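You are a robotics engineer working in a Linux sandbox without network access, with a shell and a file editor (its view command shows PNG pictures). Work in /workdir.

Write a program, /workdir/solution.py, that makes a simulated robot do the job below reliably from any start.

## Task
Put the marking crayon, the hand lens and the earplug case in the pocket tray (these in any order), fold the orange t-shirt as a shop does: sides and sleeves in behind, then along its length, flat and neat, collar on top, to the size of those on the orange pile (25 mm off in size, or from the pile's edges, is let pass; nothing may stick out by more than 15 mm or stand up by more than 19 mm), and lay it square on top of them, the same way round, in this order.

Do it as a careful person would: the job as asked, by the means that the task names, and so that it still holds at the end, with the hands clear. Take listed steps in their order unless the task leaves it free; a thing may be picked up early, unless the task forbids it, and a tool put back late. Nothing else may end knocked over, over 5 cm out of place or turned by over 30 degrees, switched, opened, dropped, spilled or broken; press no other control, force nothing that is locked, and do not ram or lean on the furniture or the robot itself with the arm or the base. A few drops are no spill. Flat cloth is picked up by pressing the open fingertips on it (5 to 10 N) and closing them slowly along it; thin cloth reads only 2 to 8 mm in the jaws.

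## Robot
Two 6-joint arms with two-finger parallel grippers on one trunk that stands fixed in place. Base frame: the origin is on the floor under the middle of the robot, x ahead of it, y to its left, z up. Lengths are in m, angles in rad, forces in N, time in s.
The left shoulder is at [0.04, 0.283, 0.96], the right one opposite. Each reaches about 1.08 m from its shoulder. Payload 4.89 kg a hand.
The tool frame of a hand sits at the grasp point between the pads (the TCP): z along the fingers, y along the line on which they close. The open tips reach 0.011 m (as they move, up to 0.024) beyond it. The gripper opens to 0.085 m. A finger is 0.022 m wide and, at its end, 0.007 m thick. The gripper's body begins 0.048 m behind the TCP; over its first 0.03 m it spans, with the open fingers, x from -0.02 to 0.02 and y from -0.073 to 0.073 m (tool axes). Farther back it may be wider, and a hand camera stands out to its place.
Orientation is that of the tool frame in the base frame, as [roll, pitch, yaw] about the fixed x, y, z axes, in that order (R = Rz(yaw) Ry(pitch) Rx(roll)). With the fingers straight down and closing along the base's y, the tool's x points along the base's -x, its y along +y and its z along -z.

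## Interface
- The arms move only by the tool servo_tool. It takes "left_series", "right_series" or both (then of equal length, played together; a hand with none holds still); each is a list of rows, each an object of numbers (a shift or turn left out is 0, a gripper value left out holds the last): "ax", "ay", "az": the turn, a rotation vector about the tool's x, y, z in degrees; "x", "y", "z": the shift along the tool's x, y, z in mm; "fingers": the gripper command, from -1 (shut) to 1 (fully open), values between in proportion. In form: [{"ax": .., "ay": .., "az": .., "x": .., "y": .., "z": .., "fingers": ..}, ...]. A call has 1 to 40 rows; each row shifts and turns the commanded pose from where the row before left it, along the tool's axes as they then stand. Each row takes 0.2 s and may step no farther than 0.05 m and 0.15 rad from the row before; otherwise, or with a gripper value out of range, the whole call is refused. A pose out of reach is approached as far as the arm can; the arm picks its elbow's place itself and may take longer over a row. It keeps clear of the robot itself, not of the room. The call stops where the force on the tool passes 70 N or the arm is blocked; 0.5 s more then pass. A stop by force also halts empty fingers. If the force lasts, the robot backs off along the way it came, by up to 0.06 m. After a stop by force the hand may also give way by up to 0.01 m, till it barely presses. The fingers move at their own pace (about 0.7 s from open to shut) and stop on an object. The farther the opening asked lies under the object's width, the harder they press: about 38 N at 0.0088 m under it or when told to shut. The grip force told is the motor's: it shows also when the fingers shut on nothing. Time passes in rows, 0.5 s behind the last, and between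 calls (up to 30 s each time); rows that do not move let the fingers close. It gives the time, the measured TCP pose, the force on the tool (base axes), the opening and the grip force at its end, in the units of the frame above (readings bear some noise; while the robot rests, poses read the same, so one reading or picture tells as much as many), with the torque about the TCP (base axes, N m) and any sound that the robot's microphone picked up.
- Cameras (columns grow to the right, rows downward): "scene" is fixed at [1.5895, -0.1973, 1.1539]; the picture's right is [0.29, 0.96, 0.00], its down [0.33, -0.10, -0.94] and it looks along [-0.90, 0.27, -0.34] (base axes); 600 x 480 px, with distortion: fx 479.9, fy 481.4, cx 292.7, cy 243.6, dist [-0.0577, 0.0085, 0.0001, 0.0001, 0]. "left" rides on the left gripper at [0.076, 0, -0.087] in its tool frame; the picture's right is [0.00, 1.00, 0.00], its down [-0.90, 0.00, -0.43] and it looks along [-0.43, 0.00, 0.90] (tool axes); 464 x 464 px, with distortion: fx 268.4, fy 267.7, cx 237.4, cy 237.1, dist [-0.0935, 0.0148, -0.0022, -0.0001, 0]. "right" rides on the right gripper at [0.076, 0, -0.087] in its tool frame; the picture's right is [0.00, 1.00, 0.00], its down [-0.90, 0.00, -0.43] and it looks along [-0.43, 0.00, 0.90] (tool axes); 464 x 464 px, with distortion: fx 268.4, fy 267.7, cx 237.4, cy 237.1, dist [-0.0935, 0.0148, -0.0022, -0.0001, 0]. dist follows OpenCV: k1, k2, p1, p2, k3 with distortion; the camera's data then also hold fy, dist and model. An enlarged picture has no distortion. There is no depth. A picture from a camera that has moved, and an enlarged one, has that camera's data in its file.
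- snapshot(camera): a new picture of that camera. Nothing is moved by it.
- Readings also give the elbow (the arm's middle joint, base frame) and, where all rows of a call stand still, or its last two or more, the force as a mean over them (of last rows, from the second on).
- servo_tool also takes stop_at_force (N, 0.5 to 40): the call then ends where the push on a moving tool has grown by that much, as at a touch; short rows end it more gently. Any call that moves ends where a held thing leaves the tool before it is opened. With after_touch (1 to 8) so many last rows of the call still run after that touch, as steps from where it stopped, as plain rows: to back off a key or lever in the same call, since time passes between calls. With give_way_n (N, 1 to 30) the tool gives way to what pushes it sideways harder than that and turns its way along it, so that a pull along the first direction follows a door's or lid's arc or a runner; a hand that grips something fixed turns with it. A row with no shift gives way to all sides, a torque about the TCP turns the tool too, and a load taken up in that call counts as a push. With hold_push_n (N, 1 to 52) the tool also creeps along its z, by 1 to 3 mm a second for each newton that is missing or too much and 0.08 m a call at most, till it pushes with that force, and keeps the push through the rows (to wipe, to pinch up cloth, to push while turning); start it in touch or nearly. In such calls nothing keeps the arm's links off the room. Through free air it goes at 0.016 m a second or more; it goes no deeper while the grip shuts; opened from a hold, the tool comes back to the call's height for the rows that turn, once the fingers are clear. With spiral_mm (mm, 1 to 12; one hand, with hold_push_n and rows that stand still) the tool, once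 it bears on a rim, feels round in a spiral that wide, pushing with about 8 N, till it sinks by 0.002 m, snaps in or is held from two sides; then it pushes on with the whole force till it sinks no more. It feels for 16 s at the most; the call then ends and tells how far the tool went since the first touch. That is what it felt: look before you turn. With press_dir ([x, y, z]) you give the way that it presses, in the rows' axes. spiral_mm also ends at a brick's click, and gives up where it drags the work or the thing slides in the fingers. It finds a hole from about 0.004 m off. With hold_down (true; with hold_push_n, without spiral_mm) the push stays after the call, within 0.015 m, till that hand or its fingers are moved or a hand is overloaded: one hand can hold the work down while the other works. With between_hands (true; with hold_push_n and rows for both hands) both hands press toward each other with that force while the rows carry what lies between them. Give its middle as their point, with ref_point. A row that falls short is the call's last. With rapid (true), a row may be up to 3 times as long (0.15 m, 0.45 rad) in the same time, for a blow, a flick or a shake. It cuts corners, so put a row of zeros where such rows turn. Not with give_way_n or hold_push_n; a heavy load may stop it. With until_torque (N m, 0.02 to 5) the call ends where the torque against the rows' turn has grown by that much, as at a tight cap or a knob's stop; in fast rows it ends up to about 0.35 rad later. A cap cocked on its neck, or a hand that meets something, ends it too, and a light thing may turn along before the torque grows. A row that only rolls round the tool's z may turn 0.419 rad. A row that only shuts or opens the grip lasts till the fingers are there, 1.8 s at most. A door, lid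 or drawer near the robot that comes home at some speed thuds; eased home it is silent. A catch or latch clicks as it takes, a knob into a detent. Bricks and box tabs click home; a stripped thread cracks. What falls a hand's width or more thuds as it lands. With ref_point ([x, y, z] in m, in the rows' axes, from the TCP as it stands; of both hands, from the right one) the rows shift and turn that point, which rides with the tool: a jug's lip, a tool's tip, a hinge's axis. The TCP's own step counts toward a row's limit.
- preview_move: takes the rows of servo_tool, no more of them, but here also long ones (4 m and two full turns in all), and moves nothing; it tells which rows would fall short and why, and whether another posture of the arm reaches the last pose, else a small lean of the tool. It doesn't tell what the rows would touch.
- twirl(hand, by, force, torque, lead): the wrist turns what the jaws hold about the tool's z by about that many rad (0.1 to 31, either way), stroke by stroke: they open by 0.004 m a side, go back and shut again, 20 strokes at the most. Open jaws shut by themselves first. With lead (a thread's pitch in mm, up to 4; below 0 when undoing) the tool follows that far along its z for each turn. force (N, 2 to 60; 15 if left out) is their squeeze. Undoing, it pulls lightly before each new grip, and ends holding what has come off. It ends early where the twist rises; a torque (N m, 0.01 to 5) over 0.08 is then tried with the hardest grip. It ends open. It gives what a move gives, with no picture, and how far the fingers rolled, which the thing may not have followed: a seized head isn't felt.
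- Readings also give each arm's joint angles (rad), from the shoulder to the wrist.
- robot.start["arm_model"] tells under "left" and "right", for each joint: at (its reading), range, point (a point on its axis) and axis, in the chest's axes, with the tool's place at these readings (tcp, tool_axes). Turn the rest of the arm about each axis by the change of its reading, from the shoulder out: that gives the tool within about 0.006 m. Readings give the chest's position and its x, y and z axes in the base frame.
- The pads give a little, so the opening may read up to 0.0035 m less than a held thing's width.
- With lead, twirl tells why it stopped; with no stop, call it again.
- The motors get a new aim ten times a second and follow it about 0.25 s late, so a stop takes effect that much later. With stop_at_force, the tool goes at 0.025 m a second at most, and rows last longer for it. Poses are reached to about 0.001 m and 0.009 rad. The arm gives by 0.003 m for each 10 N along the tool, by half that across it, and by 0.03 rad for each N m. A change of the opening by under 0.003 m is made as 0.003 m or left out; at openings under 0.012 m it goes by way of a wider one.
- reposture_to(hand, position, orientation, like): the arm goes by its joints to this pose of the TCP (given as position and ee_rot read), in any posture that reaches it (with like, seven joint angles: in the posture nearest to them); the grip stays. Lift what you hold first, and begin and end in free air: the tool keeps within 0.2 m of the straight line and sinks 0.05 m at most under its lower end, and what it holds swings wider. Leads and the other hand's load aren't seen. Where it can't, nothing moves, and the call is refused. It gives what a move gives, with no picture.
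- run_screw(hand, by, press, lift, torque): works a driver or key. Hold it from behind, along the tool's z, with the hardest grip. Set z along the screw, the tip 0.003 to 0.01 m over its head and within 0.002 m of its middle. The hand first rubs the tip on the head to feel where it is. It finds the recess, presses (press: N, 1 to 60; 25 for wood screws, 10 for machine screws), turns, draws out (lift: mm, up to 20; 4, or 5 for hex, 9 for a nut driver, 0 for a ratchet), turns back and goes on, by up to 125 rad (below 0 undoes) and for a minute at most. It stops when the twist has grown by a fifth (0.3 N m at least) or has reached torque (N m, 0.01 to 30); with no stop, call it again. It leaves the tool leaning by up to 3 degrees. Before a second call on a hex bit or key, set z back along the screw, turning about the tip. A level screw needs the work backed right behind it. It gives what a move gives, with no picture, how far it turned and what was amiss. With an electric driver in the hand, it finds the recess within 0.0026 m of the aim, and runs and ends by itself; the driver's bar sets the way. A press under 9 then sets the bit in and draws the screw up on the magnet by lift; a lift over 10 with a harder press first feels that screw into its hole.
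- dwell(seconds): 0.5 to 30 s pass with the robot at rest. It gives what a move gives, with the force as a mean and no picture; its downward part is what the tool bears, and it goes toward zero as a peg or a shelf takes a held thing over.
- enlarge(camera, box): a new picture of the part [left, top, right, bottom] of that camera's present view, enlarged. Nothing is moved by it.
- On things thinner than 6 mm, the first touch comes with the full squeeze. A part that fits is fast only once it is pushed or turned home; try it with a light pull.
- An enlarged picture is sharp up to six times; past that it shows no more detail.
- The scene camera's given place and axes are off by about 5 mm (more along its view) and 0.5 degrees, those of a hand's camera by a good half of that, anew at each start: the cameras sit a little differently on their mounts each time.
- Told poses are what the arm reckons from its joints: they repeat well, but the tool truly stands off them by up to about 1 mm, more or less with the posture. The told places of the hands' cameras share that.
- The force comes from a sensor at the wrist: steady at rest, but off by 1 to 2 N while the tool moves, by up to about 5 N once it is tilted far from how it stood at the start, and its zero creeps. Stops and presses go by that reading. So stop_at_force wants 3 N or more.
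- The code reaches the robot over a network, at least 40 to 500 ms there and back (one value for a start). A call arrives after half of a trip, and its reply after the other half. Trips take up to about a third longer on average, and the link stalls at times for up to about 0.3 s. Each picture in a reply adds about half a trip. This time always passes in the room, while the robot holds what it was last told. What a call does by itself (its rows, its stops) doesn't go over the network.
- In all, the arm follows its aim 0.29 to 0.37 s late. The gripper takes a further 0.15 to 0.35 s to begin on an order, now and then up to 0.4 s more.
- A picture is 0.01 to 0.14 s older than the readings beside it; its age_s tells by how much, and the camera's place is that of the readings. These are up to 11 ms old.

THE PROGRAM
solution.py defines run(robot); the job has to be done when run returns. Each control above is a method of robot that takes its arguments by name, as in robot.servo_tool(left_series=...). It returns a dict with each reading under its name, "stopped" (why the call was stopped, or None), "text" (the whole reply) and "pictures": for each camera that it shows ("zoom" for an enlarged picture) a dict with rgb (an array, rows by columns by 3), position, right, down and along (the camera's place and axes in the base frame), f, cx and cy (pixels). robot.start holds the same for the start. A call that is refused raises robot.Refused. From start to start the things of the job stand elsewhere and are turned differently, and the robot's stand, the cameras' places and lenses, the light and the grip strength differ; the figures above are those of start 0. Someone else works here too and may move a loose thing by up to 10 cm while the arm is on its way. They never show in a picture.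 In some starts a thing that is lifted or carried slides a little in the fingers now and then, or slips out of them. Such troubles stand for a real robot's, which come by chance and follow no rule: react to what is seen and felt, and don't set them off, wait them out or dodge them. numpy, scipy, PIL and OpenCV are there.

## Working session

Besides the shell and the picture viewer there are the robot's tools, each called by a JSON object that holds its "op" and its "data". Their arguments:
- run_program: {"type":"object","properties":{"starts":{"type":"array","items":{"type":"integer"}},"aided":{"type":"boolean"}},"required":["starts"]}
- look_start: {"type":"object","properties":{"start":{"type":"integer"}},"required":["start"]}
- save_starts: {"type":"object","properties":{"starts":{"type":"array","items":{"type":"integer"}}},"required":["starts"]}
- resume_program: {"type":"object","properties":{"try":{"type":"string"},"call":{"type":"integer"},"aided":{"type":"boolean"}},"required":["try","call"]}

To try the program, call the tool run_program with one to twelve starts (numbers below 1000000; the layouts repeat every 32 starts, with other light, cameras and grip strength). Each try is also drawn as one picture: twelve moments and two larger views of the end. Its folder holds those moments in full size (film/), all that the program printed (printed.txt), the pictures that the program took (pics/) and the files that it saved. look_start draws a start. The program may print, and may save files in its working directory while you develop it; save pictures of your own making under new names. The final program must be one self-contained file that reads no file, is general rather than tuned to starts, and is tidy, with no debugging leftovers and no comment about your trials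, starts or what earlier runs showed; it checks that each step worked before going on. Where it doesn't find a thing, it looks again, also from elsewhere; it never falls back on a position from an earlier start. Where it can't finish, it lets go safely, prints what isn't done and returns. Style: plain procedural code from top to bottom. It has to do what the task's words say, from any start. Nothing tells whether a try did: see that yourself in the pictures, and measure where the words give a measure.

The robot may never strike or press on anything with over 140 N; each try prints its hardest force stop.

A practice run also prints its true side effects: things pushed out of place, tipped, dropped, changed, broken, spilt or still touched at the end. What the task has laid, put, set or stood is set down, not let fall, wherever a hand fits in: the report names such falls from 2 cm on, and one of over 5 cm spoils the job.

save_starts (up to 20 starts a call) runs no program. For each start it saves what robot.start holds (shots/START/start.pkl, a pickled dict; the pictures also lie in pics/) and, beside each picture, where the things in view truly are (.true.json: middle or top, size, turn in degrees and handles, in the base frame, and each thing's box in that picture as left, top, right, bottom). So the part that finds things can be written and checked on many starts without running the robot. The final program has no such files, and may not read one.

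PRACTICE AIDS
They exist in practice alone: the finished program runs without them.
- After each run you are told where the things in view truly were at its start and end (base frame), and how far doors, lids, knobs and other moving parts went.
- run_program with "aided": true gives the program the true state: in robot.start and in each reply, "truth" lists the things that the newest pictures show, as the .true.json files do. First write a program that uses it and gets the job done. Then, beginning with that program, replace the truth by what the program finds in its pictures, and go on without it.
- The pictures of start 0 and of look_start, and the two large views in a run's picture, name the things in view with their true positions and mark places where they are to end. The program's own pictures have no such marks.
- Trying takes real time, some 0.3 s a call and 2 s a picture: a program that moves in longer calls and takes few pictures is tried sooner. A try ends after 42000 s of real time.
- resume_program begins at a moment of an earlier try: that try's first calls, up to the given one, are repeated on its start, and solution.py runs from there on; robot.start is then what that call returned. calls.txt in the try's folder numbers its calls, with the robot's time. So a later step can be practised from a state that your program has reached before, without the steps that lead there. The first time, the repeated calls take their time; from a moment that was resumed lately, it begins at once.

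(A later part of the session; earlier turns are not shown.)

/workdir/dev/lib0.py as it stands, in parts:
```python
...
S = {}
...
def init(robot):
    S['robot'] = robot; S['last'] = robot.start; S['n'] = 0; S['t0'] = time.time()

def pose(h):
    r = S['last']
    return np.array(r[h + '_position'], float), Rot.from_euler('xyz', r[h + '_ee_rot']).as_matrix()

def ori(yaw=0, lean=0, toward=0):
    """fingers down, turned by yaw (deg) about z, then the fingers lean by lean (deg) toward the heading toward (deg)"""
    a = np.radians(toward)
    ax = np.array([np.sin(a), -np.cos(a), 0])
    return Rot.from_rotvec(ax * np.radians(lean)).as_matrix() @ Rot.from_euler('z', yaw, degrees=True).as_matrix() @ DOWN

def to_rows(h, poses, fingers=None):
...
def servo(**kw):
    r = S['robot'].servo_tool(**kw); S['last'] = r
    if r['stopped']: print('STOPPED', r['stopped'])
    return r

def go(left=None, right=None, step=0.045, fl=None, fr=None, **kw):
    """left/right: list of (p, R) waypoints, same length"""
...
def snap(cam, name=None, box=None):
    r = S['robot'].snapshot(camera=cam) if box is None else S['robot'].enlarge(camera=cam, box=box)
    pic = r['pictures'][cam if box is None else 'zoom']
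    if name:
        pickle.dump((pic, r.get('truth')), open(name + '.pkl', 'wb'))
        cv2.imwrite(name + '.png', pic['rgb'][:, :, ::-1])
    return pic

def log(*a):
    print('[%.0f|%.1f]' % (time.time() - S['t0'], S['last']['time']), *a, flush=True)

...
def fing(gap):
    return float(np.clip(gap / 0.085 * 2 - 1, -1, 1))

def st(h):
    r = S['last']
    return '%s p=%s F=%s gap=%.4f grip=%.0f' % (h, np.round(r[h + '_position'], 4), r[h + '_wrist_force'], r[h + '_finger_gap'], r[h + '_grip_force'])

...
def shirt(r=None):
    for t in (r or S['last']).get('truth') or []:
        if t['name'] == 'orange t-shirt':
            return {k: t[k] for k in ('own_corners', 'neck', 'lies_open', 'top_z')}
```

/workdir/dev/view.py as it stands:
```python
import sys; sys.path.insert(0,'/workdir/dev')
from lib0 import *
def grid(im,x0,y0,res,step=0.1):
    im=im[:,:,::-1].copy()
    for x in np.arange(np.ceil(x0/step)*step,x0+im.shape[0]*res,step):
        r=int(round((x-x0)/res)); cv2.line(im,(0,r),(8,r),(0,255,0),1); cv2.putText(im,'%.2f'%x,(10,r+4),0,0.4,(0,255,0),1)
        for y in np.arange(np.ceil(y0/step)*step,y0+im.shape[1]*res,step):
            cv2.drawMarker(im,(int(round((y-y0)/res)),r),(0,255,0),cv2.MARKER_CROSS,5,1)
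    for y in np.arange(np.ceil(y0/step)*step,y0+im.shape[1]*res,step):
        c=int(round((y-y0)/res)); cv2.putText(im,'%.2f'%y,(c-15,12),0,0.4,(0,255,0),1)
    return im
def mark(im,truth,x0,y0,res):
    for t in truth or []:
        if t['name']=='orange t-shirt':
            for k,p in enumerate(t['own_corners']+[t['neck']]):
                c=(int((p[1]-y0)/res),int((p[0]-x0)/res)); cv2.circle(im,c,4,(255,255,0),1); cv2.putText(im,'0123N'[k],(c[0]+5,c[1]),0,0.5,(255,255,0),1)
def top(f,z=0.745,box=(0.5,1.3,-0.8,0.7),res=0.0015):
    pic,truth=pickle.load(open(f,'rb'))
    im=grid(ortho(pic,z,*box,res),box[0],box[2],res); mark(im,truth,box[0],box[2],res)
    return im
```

View /workdir/tmp/m.png

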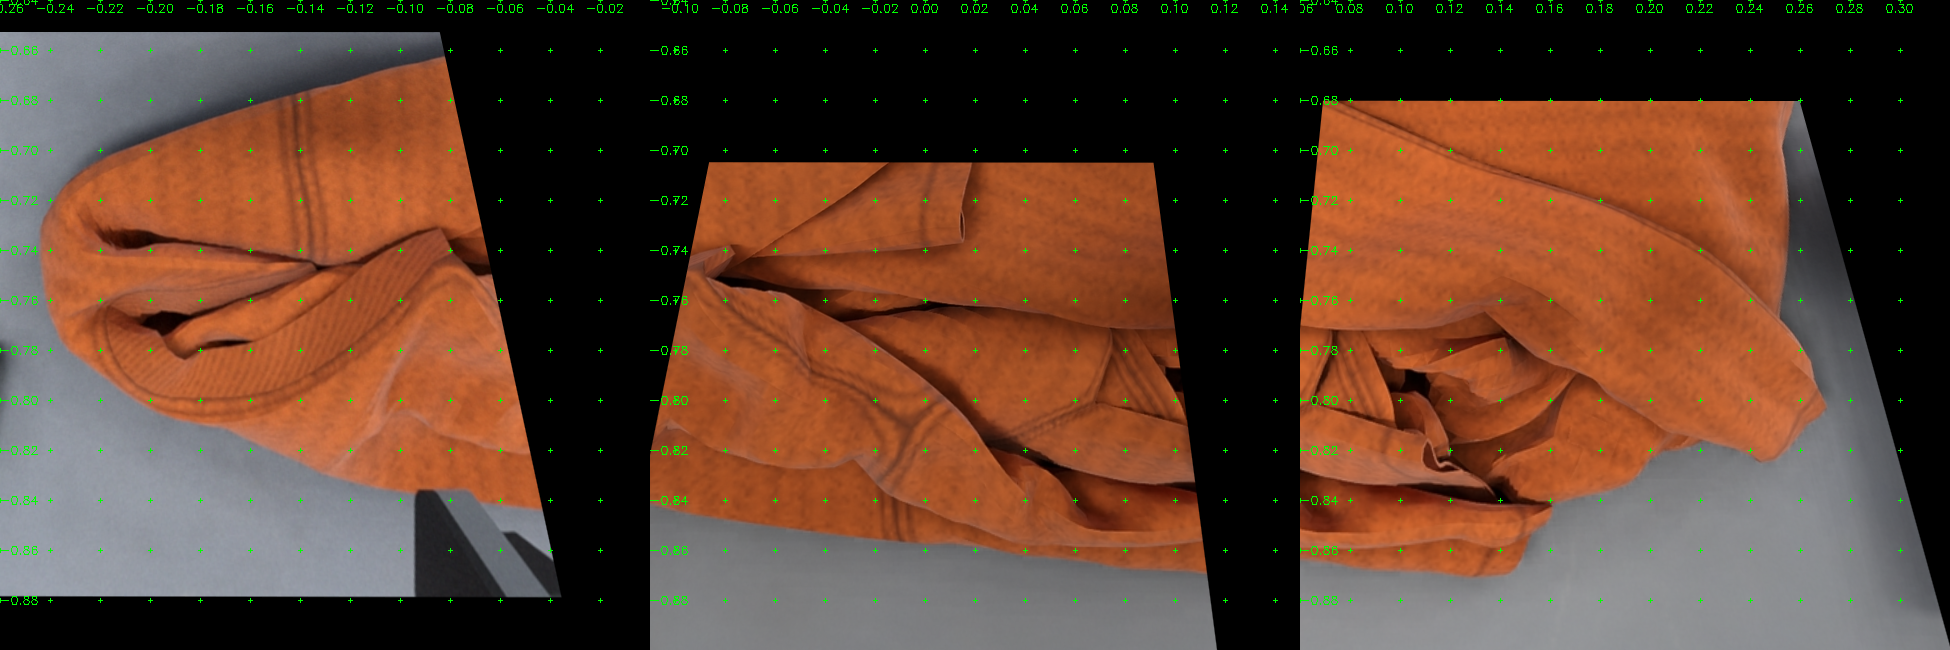

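```bash
cd /workdir; cat >> dev/lib0.py <<'E'

def variant():
    return int(os.getcwd().split('start')[-1]) // 32

def both(rows, hands=('left', 'right'), **kw):
    return servo(**{h + '_series': rows for h in hands}, **kw)

def rep(tag, cam='scene'):
    snap(cam, tag); log(tag, st('left'), st('right'), shirt())

def overview(tag):
    go(left=((0.66, 0.16, 1.28), ori()), right=((0.66, -0.3, 1.28), ori()), fl=1, fr=1)
    snap('left', tag + '_l', [0, 0, 464, 464]); snap('right', tag + '_r', [0, 0, 464, 464]); log(tag, shirt())
E
cat dev/lib0.py > solution.py; cat >> solution.py <<'E'

def shut(hands):
    both([dict(fingers=f) for f in (fing(0.03), fing(0.02), fing(0.014), -1, -1, -1)], hands)

def run(robot):
    init(robot); v = variant(); print('variant', v, time.time())
    if v == 3:
        go(left=((0.62, 0.2, 0.80), ori(0)), right=((0.62, -0.2, 0.80), ori(0)))
        for g in (0.085, 0.06, 0.04, 0.02, 0):
            go(right=((0.60, -0.2, 0.775), None), fr=fing(g)); both([{}] * 3, ['right'])
            go(right=((0.60, -0.2, 0.74), None), stop_at_force=4); log(g, st('right'))
            both([{}] * 3, ['right'], hold_push_n=7); log(g, st('right'))
        go(right=((0.60, -0.2, 0.85), None))
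        go(right=[((0.8, -0.37, 0.85), None), ((0.8, -0.37, 0.775), None)])
        for i in range(4):
            go(right=((0.8, -0.385 - 0.015 * i, 0.775), None), stop_at_force=15); log('push', st('right'))
        go(right=[((0.8, -0.37, 0.775), None), ((0.8, -0.37, 0.85), None), ((0.8, -0.54, 0.85), None)])
        go(right=((0.8, -0.54, 0.77), None), stop_at_force=4); log('top', st('right'))
        both([{}] * 3, ['right'], hold_push_n=20); log(st('right'))
        go(right=((0.75, -0.54, 1.1), None)); rep('pile', 'right'); print(S['last']['truth'])
        return
    RR, RL = ori(90), ori(-90)
    pr = {0: (0.752, -0.215, 0.768), 1: (0.715, -0.14, 0.782), 2: (0.752, -0.215, 0.768), 4: (0.70, -0.005, 0.78), 5: (0.752, -0.215, 0.768)}[v]
    pl = (0.803, 0.255, 0.7655)
    if v == 2: pl = (0.815, -0.008, 0.786); RL = ori(-55)
    if v == 5: pl = (0.672, 0.24, 0.7665)
    pr, pl = np.array(pr), np.array(pl); up = np.array([0, 0, 0.07])
    go(left=(pl + up, RL), right=(pr + up, RR), fl=fing(0.04), fr=fing(0.04))
    go(left=(pl, RL), right=(pr, RR), step=0.02); log('down', st('left'), st('right'))
    shut(('left', 'right')); log('shut', st('left'), st('right'))
    snap('left', 'gl'); snap('right', 'gr')
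    half = {0: 0.28, 1: 0.26, 2: 0.14, 4: 0.22, 5: 0.26}[v]
    zl = 1.28 if v != 2 else 1.35
    go(left=[(pl + [0, 0, 0.15], RL), ((0.62, half, zl), ori(-90))], right=[(pr + [0, 0, 0.15], RR), ((0.62, -half, zl), RR)])
    rep('s1')
    go(left=((0.42, half, 1.2), None), right=((0.42, -half, 1.2), None))
    go(left=((0.42, half + 0.1, 1.2), None), right=((0.42, -half - 0.1, 1.2), None), stop_at_force=3)
    rep('s2')
    both([dict(y=y) for y in (80, 0, -130, 0, 130, 0, -80, 0)], ['left', 'right'][:0] or ['left'], rapid=True) if False else None
    a, b = pose('left'), pose('right')
    sh = [(0.08, 0), (0.08, 0), (-0.05, 0), (-0.05, 0), (0.08, 0), (0.08, 0), (0, 0), (0, 0)]
    servo(left_series=to_rows('left', [(a[0] + [dx, 0, dz], a[1]) for dx, dz in sh]), right_series=to_rows('right', [(b[0] + [dx, 0, dz], b[1]) for dx, dz in sh]), rapid=True)
    rep('s3')
    ya, yb = a[0][1], b[0][1]
    path = [(0.45, 0.86, 0), (0.6, 0.82, 10), (0.95, 0.80, 30)]
    go(left=[((x, ya, z), ori(-90, l, 0)) for x, z, l in path], right=[((x, yb, z), ori(90, l, 0)) for x, z, l in path])
    rep('s4')
    both([dict(fingers=0)] * 3)
    go(left=((0.95, ya, 0.9), None), right=((0.95, yb, 0.9), None))
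    overview('o'); rep('s5')
E
```

```text
(no output)
```

{"op": "run_program", "data": {"starts": [0,32,64,96,128,160], "aided": true}}

```text
start 0: the program ran to its end; ended at 34 s after 20 calls; force stops 0; side effects: none; picture: runs/006_start0/film.png
truly, at the start (base frame, m): marking crayon middle [0.669, -0.332, 0.748], turned -85.0 degrees; pocket tray top [0.783, 0.384, 0.744], turned -75.0 degrees; hand lens middle [0.999, -0.247, 0.749], turned -101.0 degrees; earplug case middle [0.82, -0.288, 0.75], turned -13.0 degrees; orange t-shirt middle [0.755, 0.019, 0.758], its own corners (two of the hem, then the upper outer ends) [[0.799, 0.279, 0.742], [0.816, 0.214, 0.742], [0.855, 0.137, 0.773], [0.681, 0.019, 0.768]], the middle of its top edge [0.793, -0.131, 0.755], 28% lying open; pocket tray middle [0.783, 0.384, 0.755], turned -75.0 degrees
truly, at the end (base frame, m): marking crayon middle [0.669, -0.332, 0.748], turned -85.0 degrees; pocket tray top [0.783, 0.384, 0.744], turned -75.0 degrees; hand lens middle [1.0, -0.247, 0.749], turned -100.0 degrees; earplug case middle [1.004, -0.284, 0.75], turned 3.0 degrees; orange t-shirt middle [0.848, -0.108, 0.749], its own corners (two of the hem, then the upper outer ends) [[0.953, 0.258, 0.744], [0.613, 0.18, 0.748], [0.612, -0.258, 0.741], [0.77, -0.198, 0.75]], the middle of its top edge [0.967, -0.207, 0.741], 55% lying open
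variant 0 1798581056.182042
[43|4.6] down left p=[0.8036 0.2546 0.768 ] F=[-0.8, 0.0, 6.5] gap=0.0409 grip=2 right p=[ 0.7525 -0.2145  0.7703] F=[-0.7, -0.2, 6.3] gap=0.0403 grip=1
[460|12.5] shut left p=[0.8034 0.2544 0.7698] F=[-0.7, 0.4, 7.9] gap=0.0073 grip=6 right p=[ 0.7521 -0.2142  0.7716] F=[-1.3, 0.9, 8.5] gap=0.0064 grip=16
[608|16.3] s1 left p=[0.6184 0.2779 1.2761] F=[0.5, -4.4, -1.3] gap=0.0045 grip=38 right p=[ 0.6209 -0.2791  1.2772] F=[-0.2, 4.4, -1.8] gap=0.0048 grip=38 {'own_corners': [[0.625, 0.311, 1.252], [0.632, 0.169, 0.87], [0.661, -0.216, 0.869], [0.564, -0.209, 1.052]], 'neck': [0.634, -0.193, 1.22], 'lies_open': 0.09, 'top_z': 1.291}
STOPPED stopped in row 1 (right hand): the force on the tool changed by as much as was asked; the commanded pose now lies on the row's line, as far along as the tool got
[707|19.4] s2 left p=[0.4199 0.2849 1.2009] F=[0.4, -4.0, -0.5] gap=0.0045 grip=38 right p=[ 0.4199 -0.2853  1.2013] F=[-0.1, 3.8, -1.0] gap=0.0048 grip=38 {'own_corners': [[0.427, 0.318, 1.177], [0.42, 0.174, 0.799], [0.459, -0.22, 0.794], [0.37, -0.201, 0.979]], 'neck': [0.437, -0.201, 1.143], 'lies_open': 0.1, 'top_z': 1.215}
[782|21.8] s3 left p=[0.42   0.2848 1.2005] F=[0.3, -4.3, -0.6] gap=0.0045 grip=38 right p=[ 0.4202 -0.2855  1.2002] F=[0.2, 4.2, -0.5] gap=0.0048 grip=38 {'own_corners': [[0.427, 0.318, 1.177], [0.427, 0.176, 0.787], [0.456, -0.217, 0.789], [0.389, -0.205, 0.975]], 'neck': [0.445, -0.212, 1.132], 'lies_open': 0.09, 'top_z': 1.214}
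[933|26.6] s4 left p=[0.9514 0.2847 0.8011] F=[-0.4, -4.4, -1.9] gap=0.0045 grip=38 right p=[ 0.9507 -0.2877  0.8012] F=[-1.0, 4.3, 1.0] gap=0.0048 grip=38 {'own_corners': [[0.968, 0.319, 0.783], [0.602, 0.18, 0.749], [0.609, -0.254, 0.741], [0.771, -0.19, 0.749]], 'neck': [0.967, -0.203, 0.749], 'lies_open': 0.53, 'top_z': 0.812}
[1048|33.9] o {'own_corners': [[0.953, 0.258, 0.744], [0.613, 0.18, 0.748], [0.612, -0.258, 0.741], [0.77, -0.198, 0.75]], 'neck': [0.967, -0.207, 0.741], 'lies_open': 0.55, 'top_z': 0.809}
[1050|33.9] s5 left p=[0.6608 0.1598 1.2816] F=[0.3, -0.4, -0.1] gap=0.0851 grip=0 right p=[ 0.6602 -0.2991  1.2807] F=[-0.4, -0.4, 0.3] gap=0.0848 grip=0 {'own_corners': [[0.953, 0.258, 0.744], [0.613, 0.18, 0.748], [0.612, -0.258, 0.741], [0.77, -0.198, 0.75]], 'neck': [0.967, -0.207, 0.741], 'lies_open': 0.55, 'top_z': 0.809}

start 32: the program ran to its end; ended at 39 s after 20 calls; force stops 0; side effects: none; picture: runs/006_start32/film.png
truly, at the start (base frame, m): marking crayon middle [0.669, -0.332, 0.748], turned -85.0 degrees; pocket tray top [0.783, 0.383, 0.744], turned -75.0 degrees; hand lens middle [0.999, -0.248, 0.749], turned -101.0 degrees; earplug case middle [0.82, -0.289, 0.75], turned -13.0 degrees; orange t-shirt middle [0.755, 0.018, 0.758], its own corners (two of the hem, then the upper outer ends) [[0.799, 0.279, 0.742], [0.816, 0.213, 0.742], [0.855, 0.137, 0.773], [0.681, 0.019, 0.768]], the middle of its top edge [0.793, -0.131, 0.755], 28% lying open; folded orange t-shirt middle [0.849, -0.543, 0.769], turned -82.0 degrees; folded orange t-shirt middle [0.852, -0.531, 0.749], turned -85.0 degrees
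truly, at the end (base frame, m): marking crayon middle [0.672, -0.337, 0.748], turned -81.0 degrees; pocket tray top [0.783, 0.383, 0.744], turned -75.0 degrees; hand lens middle [0.999, -0.248, 0.749], turned -101.0 degrees; earplug case middle [0.886, -0.328, 0.75], turned -83.0 degrees; orange t-shirt middle [0.789, -0.072, 0.741], its own corners (two of the hem, then the upper outer ends) [[0.956, 0.284, 0.744], [0.576, 0.268, 0.742], [0.573, -0.242, 0.622], [0.876, -0.159, 0.761]], the middle of its top edge [0.781, -0.278, 0.742], 70% lying open
variant 1 1798581058.682222
[45|5.1] down left p=[0.8034 0.2547 0.7681] F=[-0.4, -0.9, 6.2] gap=0.0403 grip=1 right p=[ 0.7153 -0.1399  0.7824] F=[-0.2, 0.2, 0.8] gap=0.0403 grip=0
[406|13.2] shut left p=[0.8042 0.2548 0.7695] F=[0.0, -0.5, 7.2] gap=0.0053 grip=20 right p=[ 0.7144 -0.1403  0.7828] F=[-0.3, -0.2, 1.3] gap=0.0081 grip=15
[570|18.1] s1 left p=[0.6174 0.2569 1.2776] F=[0.3, -3.5, -1.2] gap=0.0047 grip=20 right p=[ 0.6193 -0.2603  1.2796] F=[-0.3, 3.5, -1.1] gap=0.0047 grip=29 {'own_corners': [[0.626, 0.289, 1.255], [0.625, 0.269, 0.857], [0.656, -0.21, 0.766], [0.579, -0.159, 1.183]], 'neck': [0.675, -0.288, 1.053], 'lies_open': 0.1, 'top_z': 1.278}
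STOPPED stopped in row 1 (left hand): the force on the tool changed by as much as was asked; the commanded pose now lies on the row's line, as far along as the tool got
[656|21.7] s2 left p=[0.4194 0.2652 1.1993] F=[-0.6, -4.3, -0.2] gap=0.0047 grip=19 right p=[ 0.4204 -0.2645  1.1996] F=[0.1, 4.7, -0.8] gap=0.0047 grip=29 {'own_corners': [[0.428, 0.298, 1.177], [0.443, 0.261, 0.776], [0.392, -0.25, 0.637], [0.384, -0.157, 1.107]], 'neck': [0.461, -0.299, 0.97], 'lies_open': 0.11, 'top_z': 1.198}
[723|24.5] s3 left p=[0.4199 0.2648 1.1993] F=[0.1, -4.1, -0.8] gap=0.0047 grip=19 right p=[ 0.4203 -0.2645  1.1993] F=[0.3, 3.6, -0.7] gap=0.0047 grip=28 {'own_corners': [[0.428, 0.297, 1.177], [0.461, 0.258, 0.772], [0.411, -0.243, 0.64], [0.376, -0.162, 1.104]], 'neck': [0.459, -0.318, 0.972], 'lies_open': 0.11, 'top_z': 1.198}
[860|29.7] s4 left p=[0.9511 0.2679 0.8022] F=[-1.1, -4.2, -3.5] gap=0.0047 grip=19 right p=[ 0.9509 -0.2673  0.8015] F=[-0.9, 5.1, -1.3] gap=0.0043 grip=29 {'own_corners': [[0.967, 0.303, 0.786], [0.572, 0.265, 0.742], [0.583, -0.241, 0.622], [0.879, -0.162, 0.76]], 'neck': [0.783, -0.278, 0.742], 'lies_open': 0.68, 'top_z': 0.801}
[968|37.6] o {'own_corners': [[0.956, 0.284, 0.744], [0.576, 0.268, 0.742], [0.573, -0.242, 0.622], [0.876, -0.159, 0.761]], 'neck': [0.781, -0.278, 0.742], 'lies_open': 0.7, 'top_z': 0.797}
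[970|37.6] s5 left p=[0.6616 0.16   1.2802] F=[0.3, -0.3, 0.2] gap=0.0853 grip=0 right p=[ 0.6596 -0.3015  1.2784] F=[-0.4, 0.4, -0.6] gap=0.0849 grip=0 {'own_corners': [[0.956, 0.284, 0.744], [0.576, 0.268, 0.742], [0.573, -0.242, 0.622], [0.876, -0.159, 0.761]], 'neck': [0.781, -0.278, 0.742], 'lies_open': 0.7, 'top_z': 0.797}

start 64: the program ran to its end; ended at 50 s after 20 calls; force stops 0; side effects: none; picture: runs/006_start64/film.png
truly, at the start (base frame, m): marking crayon middle [0.669, -0.332, 0.748], turned -85.0 degrees; pocket tray top [0.783, 0.383, 0.744], turned -75.0 degrees; hand lens middle [0.999, -0.248, 0.749], turned -101.0 degrees; earplug case middle [0.82, -0.289, 0.75], turned -13.0 degrees; orange t-shirt middle [0.755, 0.018, 0.758], its own corners (two of the hem, then the upper outer ends) [[0.799, 0.279, 0.742], [0.816, 0.213, 0.742], [0.855, 0.137, 0.773], [0.681, 0.019, 0.768]], the middle of its top edge [0.793, -0.131, 0.755], 28% lying open; pocket tray middle [0.783, 0.383, 0.755], turned -75.0 degrees
truly, at the end (base frame, m): marking crayon middle [0.669, -0.332, 0.748], turned -85.0 degrees; hand lens middle [0.999, -0.248, 0.749], turned -101.0 degrees; earplug case middle [0.82, -0.289, 0.75], turned -13.0 degrees; orange t-shirt middle [0.754, -0.028, 0.726], its own corners (two of the hem, then the upper outer ends) [[0.547, -0.188, 0.562], [0.565, 0.131, 0.551], [0.854, 0.232, 0.741], [0.749, -0.134, 0.767]], the middle of its top edge [0.947, 0.012, 0.753], 47% lying open
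variant 2 1798581056.4821086
[42|4.8] down left p=[ 0.8153 -0.0081  0.786 ] F=[-0.1, 0.0, 1.2] gap=0.0400 grip=0 right p=[ 0.753  -0.215   0.7705] F=[-0.8, -0.2, 6.0] gap=0.0403 grip=1
[880|25.9] shut left p=[ 0.8148 -0.0083  0.7858] F=[0.2, -0.1, 0.6] gap=0.0029 grip=44 right p=[ 0.7523 -0.215   0.7713] F=[-1.1, 0.4, 8.8] gap=0.0075 grip=14
[1028|31.0] s1 left p=[0.6189 0.1403 1.3499] F=[0.6, -2.7, -0.4] gap=0.0029 grip=44 right p=[ 0.6181 -0.1356  1.3474] F=[-0.2, 3.4, -0.1] gap=0.0039 grip=44 {'own_corners': [[0.603, -0.182, 0.742], [0.636, 0.142, 0.744], [0.65, 0.169, 1.191], [0.56, -0.113, 1.092]], 'neck': [0.633, -0.031, 1.347], 'lies_open': 0.09, 'top_z': 1.372}
STOPPED stopped in row 1 (left hand): the force on the tool changed by as much as was asked; the commanded pose now lies on the row's line, as far along as the tool got
[1106|34.6] s2 left p=[0.4201 0.1445 1.1999] F=[0.4, -5.3, 0.0] gap=0.0029 grip=44 right p=[ 0.4198 -0.1437  1.2005] F=[-0.4, 5.3, -0.5] gap=0.0039 grip=43 {'own_corners': [[0.467, -0.208, 0.576], [0.442, 0.136, 0.588], [0.453, 0.162, 1.041], [0.371, -0.116, 0.943]], 'neck': [0.433, -0.038, 1.205], 'lies_open': 0.11, 'top_z': 1.228}
[1154|37.2] s3 left p=[0.4205 0.1446 1.1997] F=[-0.1, -5.6, -0.3] gap=0.0029 grip=44 right p=[ 0.4202 -0.1438  1.2001] F=[0.4, 5.9, -0.3] gap=0.0039 grip=44 {'own_corners': [[0.443, -0.212, 0.573], [0.424, 0.128, 0.587], [0.442, 0.184, 1.036], [0.36, -0.15, 0.946]], 'neck': [0.433, -0.038, 1.206], 'lies_open': 0.12, 'top_z': 1.228}
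[1257|42.3] s4 left p=[0.9513 0.1449 0.8013] F=[0.4, -5.2, 2.5] gap=0.0029 grip=44 right p=[ 0.9512 -0.1438  0.801 ] F=[-1.9, 5.2, 1.1] gap=0.0039 grip=44 {'own_corners': [[0.529, -0.18, 0.572], [0.546, 0.131, 0.569], [0.867, 0.222, 0.741], [0.758, -0.141, 0.767]], 'neck': [0.963, -0.038, 0.815], 'lies_open': 0.47, 'top_z': 0.836}
[1337|49.4] o {'own_corners': [[0.547, -0.188, 0.562], [0.565, 0.131, 0.551], [0.854, 0.232, 0.741], [0.749, -0.134, 0.767]], 'neck': [0.947, 0.012, 0.753], 'lies_open': 0.47, 'top_z': 0.794}
[1339|49.4] s5 left p=[0.6606 0.1599 1.2805] F=[0.2, 0.0, 0.0] gap=0.0853 grip=0 right p=[ 0.6588 -0.2985  1.28  ] F=[-0.5, 0.0, 0.1] gap=0.0853 grip=0 {'own_corners': [[0.547, -0.188, 0.562], [0.565, 0.131, 0.551], [0.854, 0.232, 0.741], [0.749, -0.134, 0.767]], 'neck': [0.947, 0.012, 0.753], 'lies_open': 0.47, 'top_z': 0.794}

start 96: the program ran to its end; ended at 54 s after 32 calls; force stops 0; side effects: none; picture: runs/006_start96/film.png
truly, at the start (base frame, m): marking crayon middle [0.669, -0.332, 0.748], turned -85.0 degrees; pocket tray top [0.783, 0.383, 0.744], turned -75.0 degrees; hand lens middle [0.999, -0.248, 0.749], turned -101.0 degrees; earplug case middle [0.82, -0.289, 0.75], turned -13.0 degrees; orange t-shirt middle [0.755, 0.018, 0.758], its own corners (two of the hem, then the upper outer ends) [[0.799, 0.279, 0.742], [0.816, 0.213, 0.742], [0.855, 0.137, 0.773], [0.681, 0.019, 0.768]], the middle of its top edge [0.793, -0.131, 0.755], 28% lying open; pocket tray middle [0.783, 0.383, 0.755], turned -75.0 degrees
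truly, at the end (base frame, m): marking crayon middle [0.669, -0.332, 0.748], turned -85.0 degrees; pocket tray top [0.783, 0.383, 0.744], turned -75.0 degrees; hand lens middle [0.999, -0.248, 0.749], turned -101.0 degrees; earplug case middle [0.82, -0.289, 0.75], turned -13.0 degrees; orange t-shirt middle [0.755, 0.018, 0.758], its own corners (two of the hem, then the upper outer ends) [[0.799, 0.279, 0.742], [0.816, 0.213, 0.742], [0.855, 0.137, 0.773], [0.681, 0.019, 0.768]], the middle of its top edge [0.793, -0.131, 0.755], 28% lying open; pocket tray middle [0.783, 0.383, 0.755], turned -75.0 degrees; folded orange t-shirt middle [0.859, -0.576, 0.769], turned -78.0 degrees; folded orange t-shirt middle [0.86, -0.564, 0.749], turned -81.0 degrees
4|32.3] 0 right p=[ 0.6002 -0.2001  0.7635] F=[0.0, 0.1, 0.5] gap=0.0000 grip=17
[130|33.8] 0 right p=[ 0.6002 -0.2001  0.7635] F=[-2.0, -0.4, 7.8] gap=0.0000 grip=17
[152|39.2] push right p=[ 0.7997 -0.385   0.7752] F=[0.1, 0.9, 0.1] gap=0.0000 grip=17
[159|40.6] push right p=[ 0.8008 -0.3993  0.7755] F=[-0.2, 2.3, 2.0] gap=0.0000 grip=17
[168|42.1] push right p=[ 0.7993 -0.4154  0.7756] F=[0.8, 2.6, 2.4] gap=0.0000 grip=17
[178|43.6] push right p=[ 0.8001 -0.4299  0.7757] F=[-0.2, 3.7, 4.7] gap=0.0000 grip=17
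STOPPED stopped in row 2 (right hand): the force on the tool changed by as much as was asked; the commanded pose now lies on the row's line, as far along as the tool got
[206|49.2] top right p=[ 0.7993 -0.5406  0.8019] F=[0.4, 0.3, 0.1] gap=0.0000 grip=12
[220|50.7] right p=[ 0.7995 -0.5406  0.7984] F=[-4.3, 1.4, 16.5] gap=0.0000 grip=11
[235|53.0] pile left p=[0.6197 0.1999 0.8006] F=[-0.4, -0.5, 0.1] gap=0.0852 grip=0 right p=[ 0.7497 -0.5402  1.0918] F=[0.1, 0.1, -0.7] gap=0.0000 grip=17 {'own_corners': [[0.799, 0.279, 0.742], [0.816, 0.213, 0.742], [0.855, 0.137, 0.773], [0.681, 0.019, 0.768]], 'neck': [0.793, -0.131, 0.755], 'lies_open': 0.28, 'top_z': 0.807}
[{'name': 'marking crayon', 'centre': [0.669, -0.332, 0.748], 'size': [0.019, 0.09, 0.016], 'yaw': -85.0, 'tilt': 0, 'foot_top_z': [0.74, 0.756]}, {'name': 'pocket tray', 'top': [0.783, 0.383, 0.744], 'size': [0.134, 0.214], 'yaw': -75.0}, {'name': 'hand lens', 'centre': [0.999, -0.248, 0.749], 'size': [0.025, 0.055, 0.018], 'yaw': -101.0, 'tilt': 0, 'foot_top_z': [0.74, 0.758]}, {'name': 'earplug case', 'centre': [0.82, -0.289, 0.75], 'size': [0.055, 0.038, 0.02], 'yaw': -13.0, 'tilt': 0, 'foot_top_z': [0.74, 0.76]}, {'name': 'orange t-shirt', 'centre': [0.755, 0.018, 0.758], 'corners': [[0.72, -0.233, 0.764], [0.778, -0.234, 0.769], [0.825, 0.267, 0.75], [0.644, 0.268, 0.75]], 'top_z': 0.807, 'own_corners': [[0.799, 0.279, 0.742], [0.816, 0.213, 0.742], [0.855, 0.137, 0.773], [0.681, 0.019, 0.768]], 'lies_open': 0.28, 'neck': [0.793, -0.131, 0.755]}, {'name': 'pocket tray', 'centre': [0.783, 0.383, 0.755], 'size': [0.14, 0.22, 0.03], 'yaw': -75.0, 'tilt': 0, 'foot_top_z': [0.74, 0.77]}, {'name': 'folded orange t-shirt', 'centre': [0.859, -0.576, 0.769], 'size': [0.286, 0.372, 0.02], 'yaw': -78.0, 'tilt': 0, 'foot_top_z':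 [0.76, 0.779]}, {'name': 'folded orange t-shirt', 'centre': [0.86, -0.564, 0.749], 'size': [0.286, 0.372, 0.02], 'yaw': -81.0, 'tilt': 0, 'foot_top_z': [0.736, 0.762]}]

start 128: the program ran to its end; ended at 49 s after 20 calls; force stops 0; side effects: none; picture: runs/006_start128/film.png
truly, at the start (base frame, m): marking crayon middle [0.669, -0.332, 0.748], turned -85.0 degrees; pocket tray top [0.783, 0.383, 0.744], turned -75.0 degrees; hand lens middle [0.999, -0.248, 0.749], turned -101.0 degrees; earplug case middle [0.82, -0.289, 0.75], turned -13.0 degrees; orange t-shirt middle [0.755, 0.018, 0.758], its own corners (two of the hem, then the upper outer ends) [[0.799, 0.279, 0.742], [0.816, 0.213, 0.742], [0.855, 0.137, 0.773], [0.681, 0.019, 0.768]], the middle of its top edge [0.793, -0.131, 0.755], 28% lying open; folded orange t-shirt middle [0.849, -0.543, 0.769], turned -82.0 degrees; folded orange t-shirt middle [0.852, -0.531, 0.749], turned -85.0 degrees; pocket tray middle [0.783, 0.383, 0.755], turned -75.0 degrees
truly, at the end (base frame, m): marking crayon middle [0.669, -0.332, 0.748], turned -85.0 degrees; pocket tray top [0.783, 0.383, 0.744], turned -75.0 degrees; hand lens middle [0.999, -0.248, 0.749], turned -101.0 degrees; earplug case middle [0.82, -0.289, 0.75], turned -13.0 degrees; orange t-shirt middle [0.732, -0.025, 0.72], its own corners (two of the hem, then the upper outer ends) [[0.955, 0.277, 0.755], [0.589, 0.34, 0.744], [0.552, -0.096, 0.494], [0.976, -0.225, 0.766]], the middle of its top edge [0.626, -0.302, 0.742], 68% lying open
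variant 4 1798581055.0768292
[41|5.0] down left p=[0.8039 0.2545 0.7681] F=[-0.4, -0.2, 6.0] gap=0.0408 grip=1 right p=[ 0.7001 -0.0048  0.7802] F=[0.1, -0.2, 0.2] gap=0.0399 grip=0
[690|22.0] shut left p=[0.8037 0.2541 0.7695] F=[-1.0, 0.7, 8.3] gap=0.0072 grip=7 right p=[ 0.7002 -0.005   0.7801] F=[-0.1, -0.6, 0.8] gap=0.0048 grip=5
[830|26.5] s1 left p=[0.6191 0.2198 1.2755] F=[-0.1, -0.3, -0.9] gap=0.0060 grip=4 right p=[ 0.6208 -0.2191  1.2794] F=[-0.5, 0.5, -1.1] gap=0.0039 grip=3 {'own_corners': [[0.626, 0.253, 1.252], [0.524, 0.264, 0.859], [0.754, -0.036, 0.756], [0.619, -0.201, 1.267]], 'neck': [0.672, -0.25, 0.89], 'lies_open': 0.15, 'top_z': 1.282}
STOPPED stopped in row 2 (right hand): the force on the tool changed by as much as was asked; the commanded pose now lies on the row's line, as far along as the tool got
[929|31.6] s2 left p=[0.4199 0.255  1.1994] F=[-0.3, -2.9, -1.2] gap=0.0060 grip=4 right p=[ 0.4197 -0.2552  1.2002] F=[-0.6, 2.3, -0.9] gap=0.0024 grip=28 {'own_corners': [[0.412, 0.288, 1.174], [0.438, 0.297, 0.767], [0.388, -0.111, 0.537], [0.419, -0.238, 1.189]], 'neck': [0.447, -0.236, 0.811], 'lies_open': 0.1, 'top_z': 1.203}
[989|34.5] s3 left p=[0.4185 0.2547 1.1998] F=[0.6, -2.0, -1.3] gap=0.0060 grip=4 right p=[ 0.419  -0.2555  1.2   ] F=[-0.5, 2.4, -1.2] gap=0.0024 grip=28 {'own_corners': [[0.411, 0.288, 1.174], [0.445, 0.306, 0.768], [0.441, -0.119, 0.535], [0.418, -0.238, 1.188]], 'neck': [0.41, -0.236, 0.809], 'lies_open': 0.11, 'top_z': 1.199}
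[1099|39.9] s4 left p=[0.9499 0.2542 0.8005] F=[0.3, -2.0, 0.3] gap=0.0060 grip=4 right p=[ 0.9494 -0.2538  0.8011] F=[-0.7, 0.8, -1.9] gap=0.0024 grip=28 {'own_corners': [[0.958, 0.287, 0.774], [0.586, 0.338, 0.745], [0.528, -0.094, 0.503], [0.955, -0.236, 0.79]], 'neck': [0.628, -0.3, 0.742], 'lies_open': 0.69, 'top_z': 0.796}
[1164|47.7] o {'own_corners': [[0.955, 0.277, 0.755], [0.589, 0.34, 0.744], [0.552, -0.096, 0.494], [0.976, -0.225, 0.766]], 'neck': [0.626, -0.302, 0.742], 'lies_open': 0.68, 'top_z': 0.783}
[1166|47.7] s5 left p=[0.6594 0.1592 1.2792] F=[0.1, -0.7, -0.5] gap=0.0852 grip=0 right p=[ 0.6598 -0.3018  1.2806] F=[-0.3, 0.4, -0.8] gap=0.0852 grip=0 {'own_corners': [[0.955, 0.277, 0.755], [0.589, 0.34, 0.744], [0.552, -0.096, 0.494], [0.976, -0.225, 0.766]], 'neck': [0.626, -0.302, 0.742], 'lies_open': 0.68, 'top_z': 0.783}

start 160: the program ran to its end; ended at 35 s after 20 calls; force stops 0; side effects: none; picture: runs/006_start160/film.png
truly, at the start (base frame, m): marking crayon middle [0.669, -0.332, 0.748], turned -85.0 degrees; pocket tray top [0.783, 0.383, 0.744], turned -75.0 degrees; hand lens middle [0.999, -0.248, 0.749], turned -101.0 degrees; earplug case middle [0.82, -0.289, 0.75], turned -13.0 degrees; orange t-shirt middle [0.755, 0.018, 0.758], its own corners (two of the hem, then the upper outer ends) [[0.799, 0.279, 0.742], [0.816, 0.213, 0.742], [0.855, 0.137, 0.773], [0.681, 0.019, 0.768]], the middle of its top edge [0.793, -0.131, 0.755], 28% lying open
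truly, at the end (base frame, m): marking crayon middle [0.678, -0.35, 0.748], turned -81.0 degrees; pocket tray top [0.783, 0.383, 0.744], turned -75.0 degrees; hand lens middle [0.999, -0.248, 0.749], turned -101.0 degrees; earplug case middle [0.877, -0.307, 0.75], turned -14.0 degrees; orange t-shirt middle [0.723, -0.247, 0.735], its own corners (two of the hem, then the upper outer ends) [[0.567, -0.275, 0.617], [0.568, -0.325, 0.538], [0.616, -0.121, 0.741], [0.748, -0.235, 0.781]], the middle of its top edge [0.96, -0.206, 0.742], 26% lying open
variant 5 1798581052.7027996
[42|4.7] down left p=[0.6726 0.2406 0.7677] F=[-0.6, -0.7, 4.4] gap=0.0397 grip=0 right p=[ 0.7525 -0.2156  0.7703] F=[-0.6, 0.5, 6.2] gap=0.0400 grip=0
[443|12.3] shut left p=[0.6726 0.2401 0.7692] F=[-0.3, -1.4, 7.0] gap=0.0067 grip=9 right p=[ 0.7521 -0.2156  0.7716] F=[0.1, 0.9, 7.2] gap=0.0064 grip=14
[570|15.8] s1 left p=[0.6232 0.2581 1.2786] F=[-0.4, -4.0, -1.6] gap=0.0064 grip=7 right p=[ 0.6176 -0.258   1.277 ] F=[0.2, 3.8, -1.0] gap=0.0049 grip=37 {'own_corners': [[0.665, 0.263, 1.1], [0.621, 0.283, 1.049], [0.673, -0.188, 0.869], [0.605, -0.026, 1.279]], 'neck': [0.652, -0.192, 1.213], 'lies_open': 0.14, 'top_z': 1.288}
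STOPPED stopped in row 1 (left hand): the force on the tool changed by as much as was asked; the commanded pose now lies on the row's line, as far along as the tool got
[670|19.0] s2 left p=[0.4198 0.2682 1.1997] F=[0.0, 0.6, 0.1] gap=0.0035 grip=1 right p=[ 0.4208 -0.2695  1.1986] F=[-0.3, -0.4, -1.9] gap=0.0049 grip=37 {'own_corners': [[0.488, -0.343, 0.631], [0.464, -0.536, 0.618], [0.483, -0.368, 0.811], [0.38, -0.335, 0.983]], 'neck': [0.438, -0.212, 1.12], 'lies_open': 0.13, 'top_z': 1.208}
[755|22.4] s3 left p=[0.4205 0.2682 1.1991] F=[-0.2, -0.1, -0.1] gap=0.0000 grip=30 right p=[ 0.4214 -0.2694  1.1995] F=[-0.1, 0.1, -1.3] gap=0.0049 grip=37 {'own_corners': [[0.449, -0.299, 0.619], [0.433, -0.348, 0.556], [0.466, -0.183, 0.792], [0.351, -0.254, 0.971]], 'neck': [0.412, -0.21, 1.127], 'lies_open': 0.07, 'top_z': 1.209}
[895|27.2] s4 left p=[0.951  0.269  0.8019] F=[-1.8, -0.1, 0.5] gap=0.0000 grip=30 right p=[ 0.9499 -0.2723  0.8015] F=[-0.8, 0.4, -0.1] gap=0.0049 grip=37 {'own_corners': [[0.563, -0.276, 0.62], [0.549, -0.327, 0.543], [0.616, -0.121, 0.741], [0.753, -0.237, 0.785]], 'neck': [0.96, -0.21, 0.742], 'lies_open': 0.26, 'top_z': 0.809}
[1010|34.5] o {'own_corners': [[0.567, -0.275, 0.617], [0.568, -0.325, 0.538], [0.616, -0.121, 0.741], [0.748, -0.235, 0.781]], 'neck': [0.96, -0.206, 0.742], 'lies_open': 0.26, 'top_z': 0.796}
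[1012|34.5] s5 left p=[0.6584 0.1612 1.2794] F=[-0.5, -0.1, -0.4] gap=0.0853 grip=0 right p=[ 0.6618 -0.3014  1.2802] F=[0.0, 0.0, -0.5] gap=0.0853 grip=0 {'own_corners': [[0.567, -0.275, 0.617], [0.568, -0.325, 0.538], [0.616, -0.121, 0.741], [0.748, -0.235, 0.781]], 'neck': [0.96, -0.206, 0.742], 'lies_open': 0.26, 'top_z': 0.796}
```

```bash
cd /workdir; ls runs; cat runs/006_start96/printed.txt | cut -c1-130 | head -16; python3 - <<'E'
import sys; sys.path.insert(0,'/workdir/dev')
from view import *
rows=[]
for s in (0,32,64,128):
    r=f'runs/006_start{s}/'
    a=cv2.imread(r+'s1.png'); b=cv2.imread(r+'s3.png'); c=top(r+'o_l.pkl',0.745,(0.45,1.15,-0.45,0.45),0.0017)
    H=c.shape[0]
    rows.append(np.hstack([cv2.resize(i,(H*5//4,H)) for i in (a,b)]+[c]))
cv2.imwrite('tmp/m.png',np.vstack(rows))
E
```

```text
002_start1
004_start0
005_start0
006_start0
006_start128
006_start160
006_start32
006_start64
006_start96
variant 3 1798581053.940786
STOPPED stopped in row 1 (right hand): the force on the tool changed by as much as was asked; the commanded pose now lies on the r
[24|6.9] 0.085 right p=[ 0.6    -0.2     0.7504] F=[0.0, 0.8, 1.5] gap=0.0852 grip=0
[30|8.4] 0.085 right p=[ 0.5999 -0.1999  0.7504] F=[-1.8, -0.1, 7.9] gap=0.0856 grip=1
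STOPPED stopped in row 1 (right hand): the force on the tool changed by as much as was asked; the commanded pose now lies on the r
[45|13.3] 0.06 right p=[ 0.6005 -0.2005  0.7584] F=[-0.1, 1.1, 1.7] gap=0.0604 grip=0
[52|14.9] 0.06 right p=[ 0.6002 -0.2003  0.7583] F=[-1.5, 0.2, 7.4] gap=0.0607 grip=1
STOPPED stopped in row 1 (right hand): the force on the tool changed by as much as was asked; the commanded pose now lies on the r
[69|19.7] 0.04 right p=[ 0.5999 -0.2004  0.7619] F=[-0.1, 0.4, 0.2] gap=0.0408 grip=0
[78|21.2] 0.04 right p=[ 0.5999 -0.2003  0.7619] F=[-2.3, 0.0, 7.5] gap=0.0408 grip=0
STOPPED stopped in row 1 (right hand): the force on the tool changed by as much as was asked; the commanded pose now lies on the r
[97|26.0] 0.02 right p=[ 0.5997 -0.2001  0.7637] F=[0.1, 0.5, 0.6] gap=0.0196 grip=0
[103|27.5] 0.02 right p=[ 0.5997 -0.2     0.7636] F=[-1.8, -0.2, 7.6] gap=0.0196 grip=0
STOPPED stopped in row 1 (right hand): the force on the tool changed by as much as was asked; the commanded pose now lies on the r
[124|32.3] 0 right p=[ 0.6002 -0.2001  0.7635] F=[0.0, 0.1, 0.5] gap=0.0000 grip=17
[130|33.8] 0 right p=[ 0.6002 -0.2001  0.7635] F=[-2.0, -0.4, 7.8] gap=0.0000 grip=17
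```

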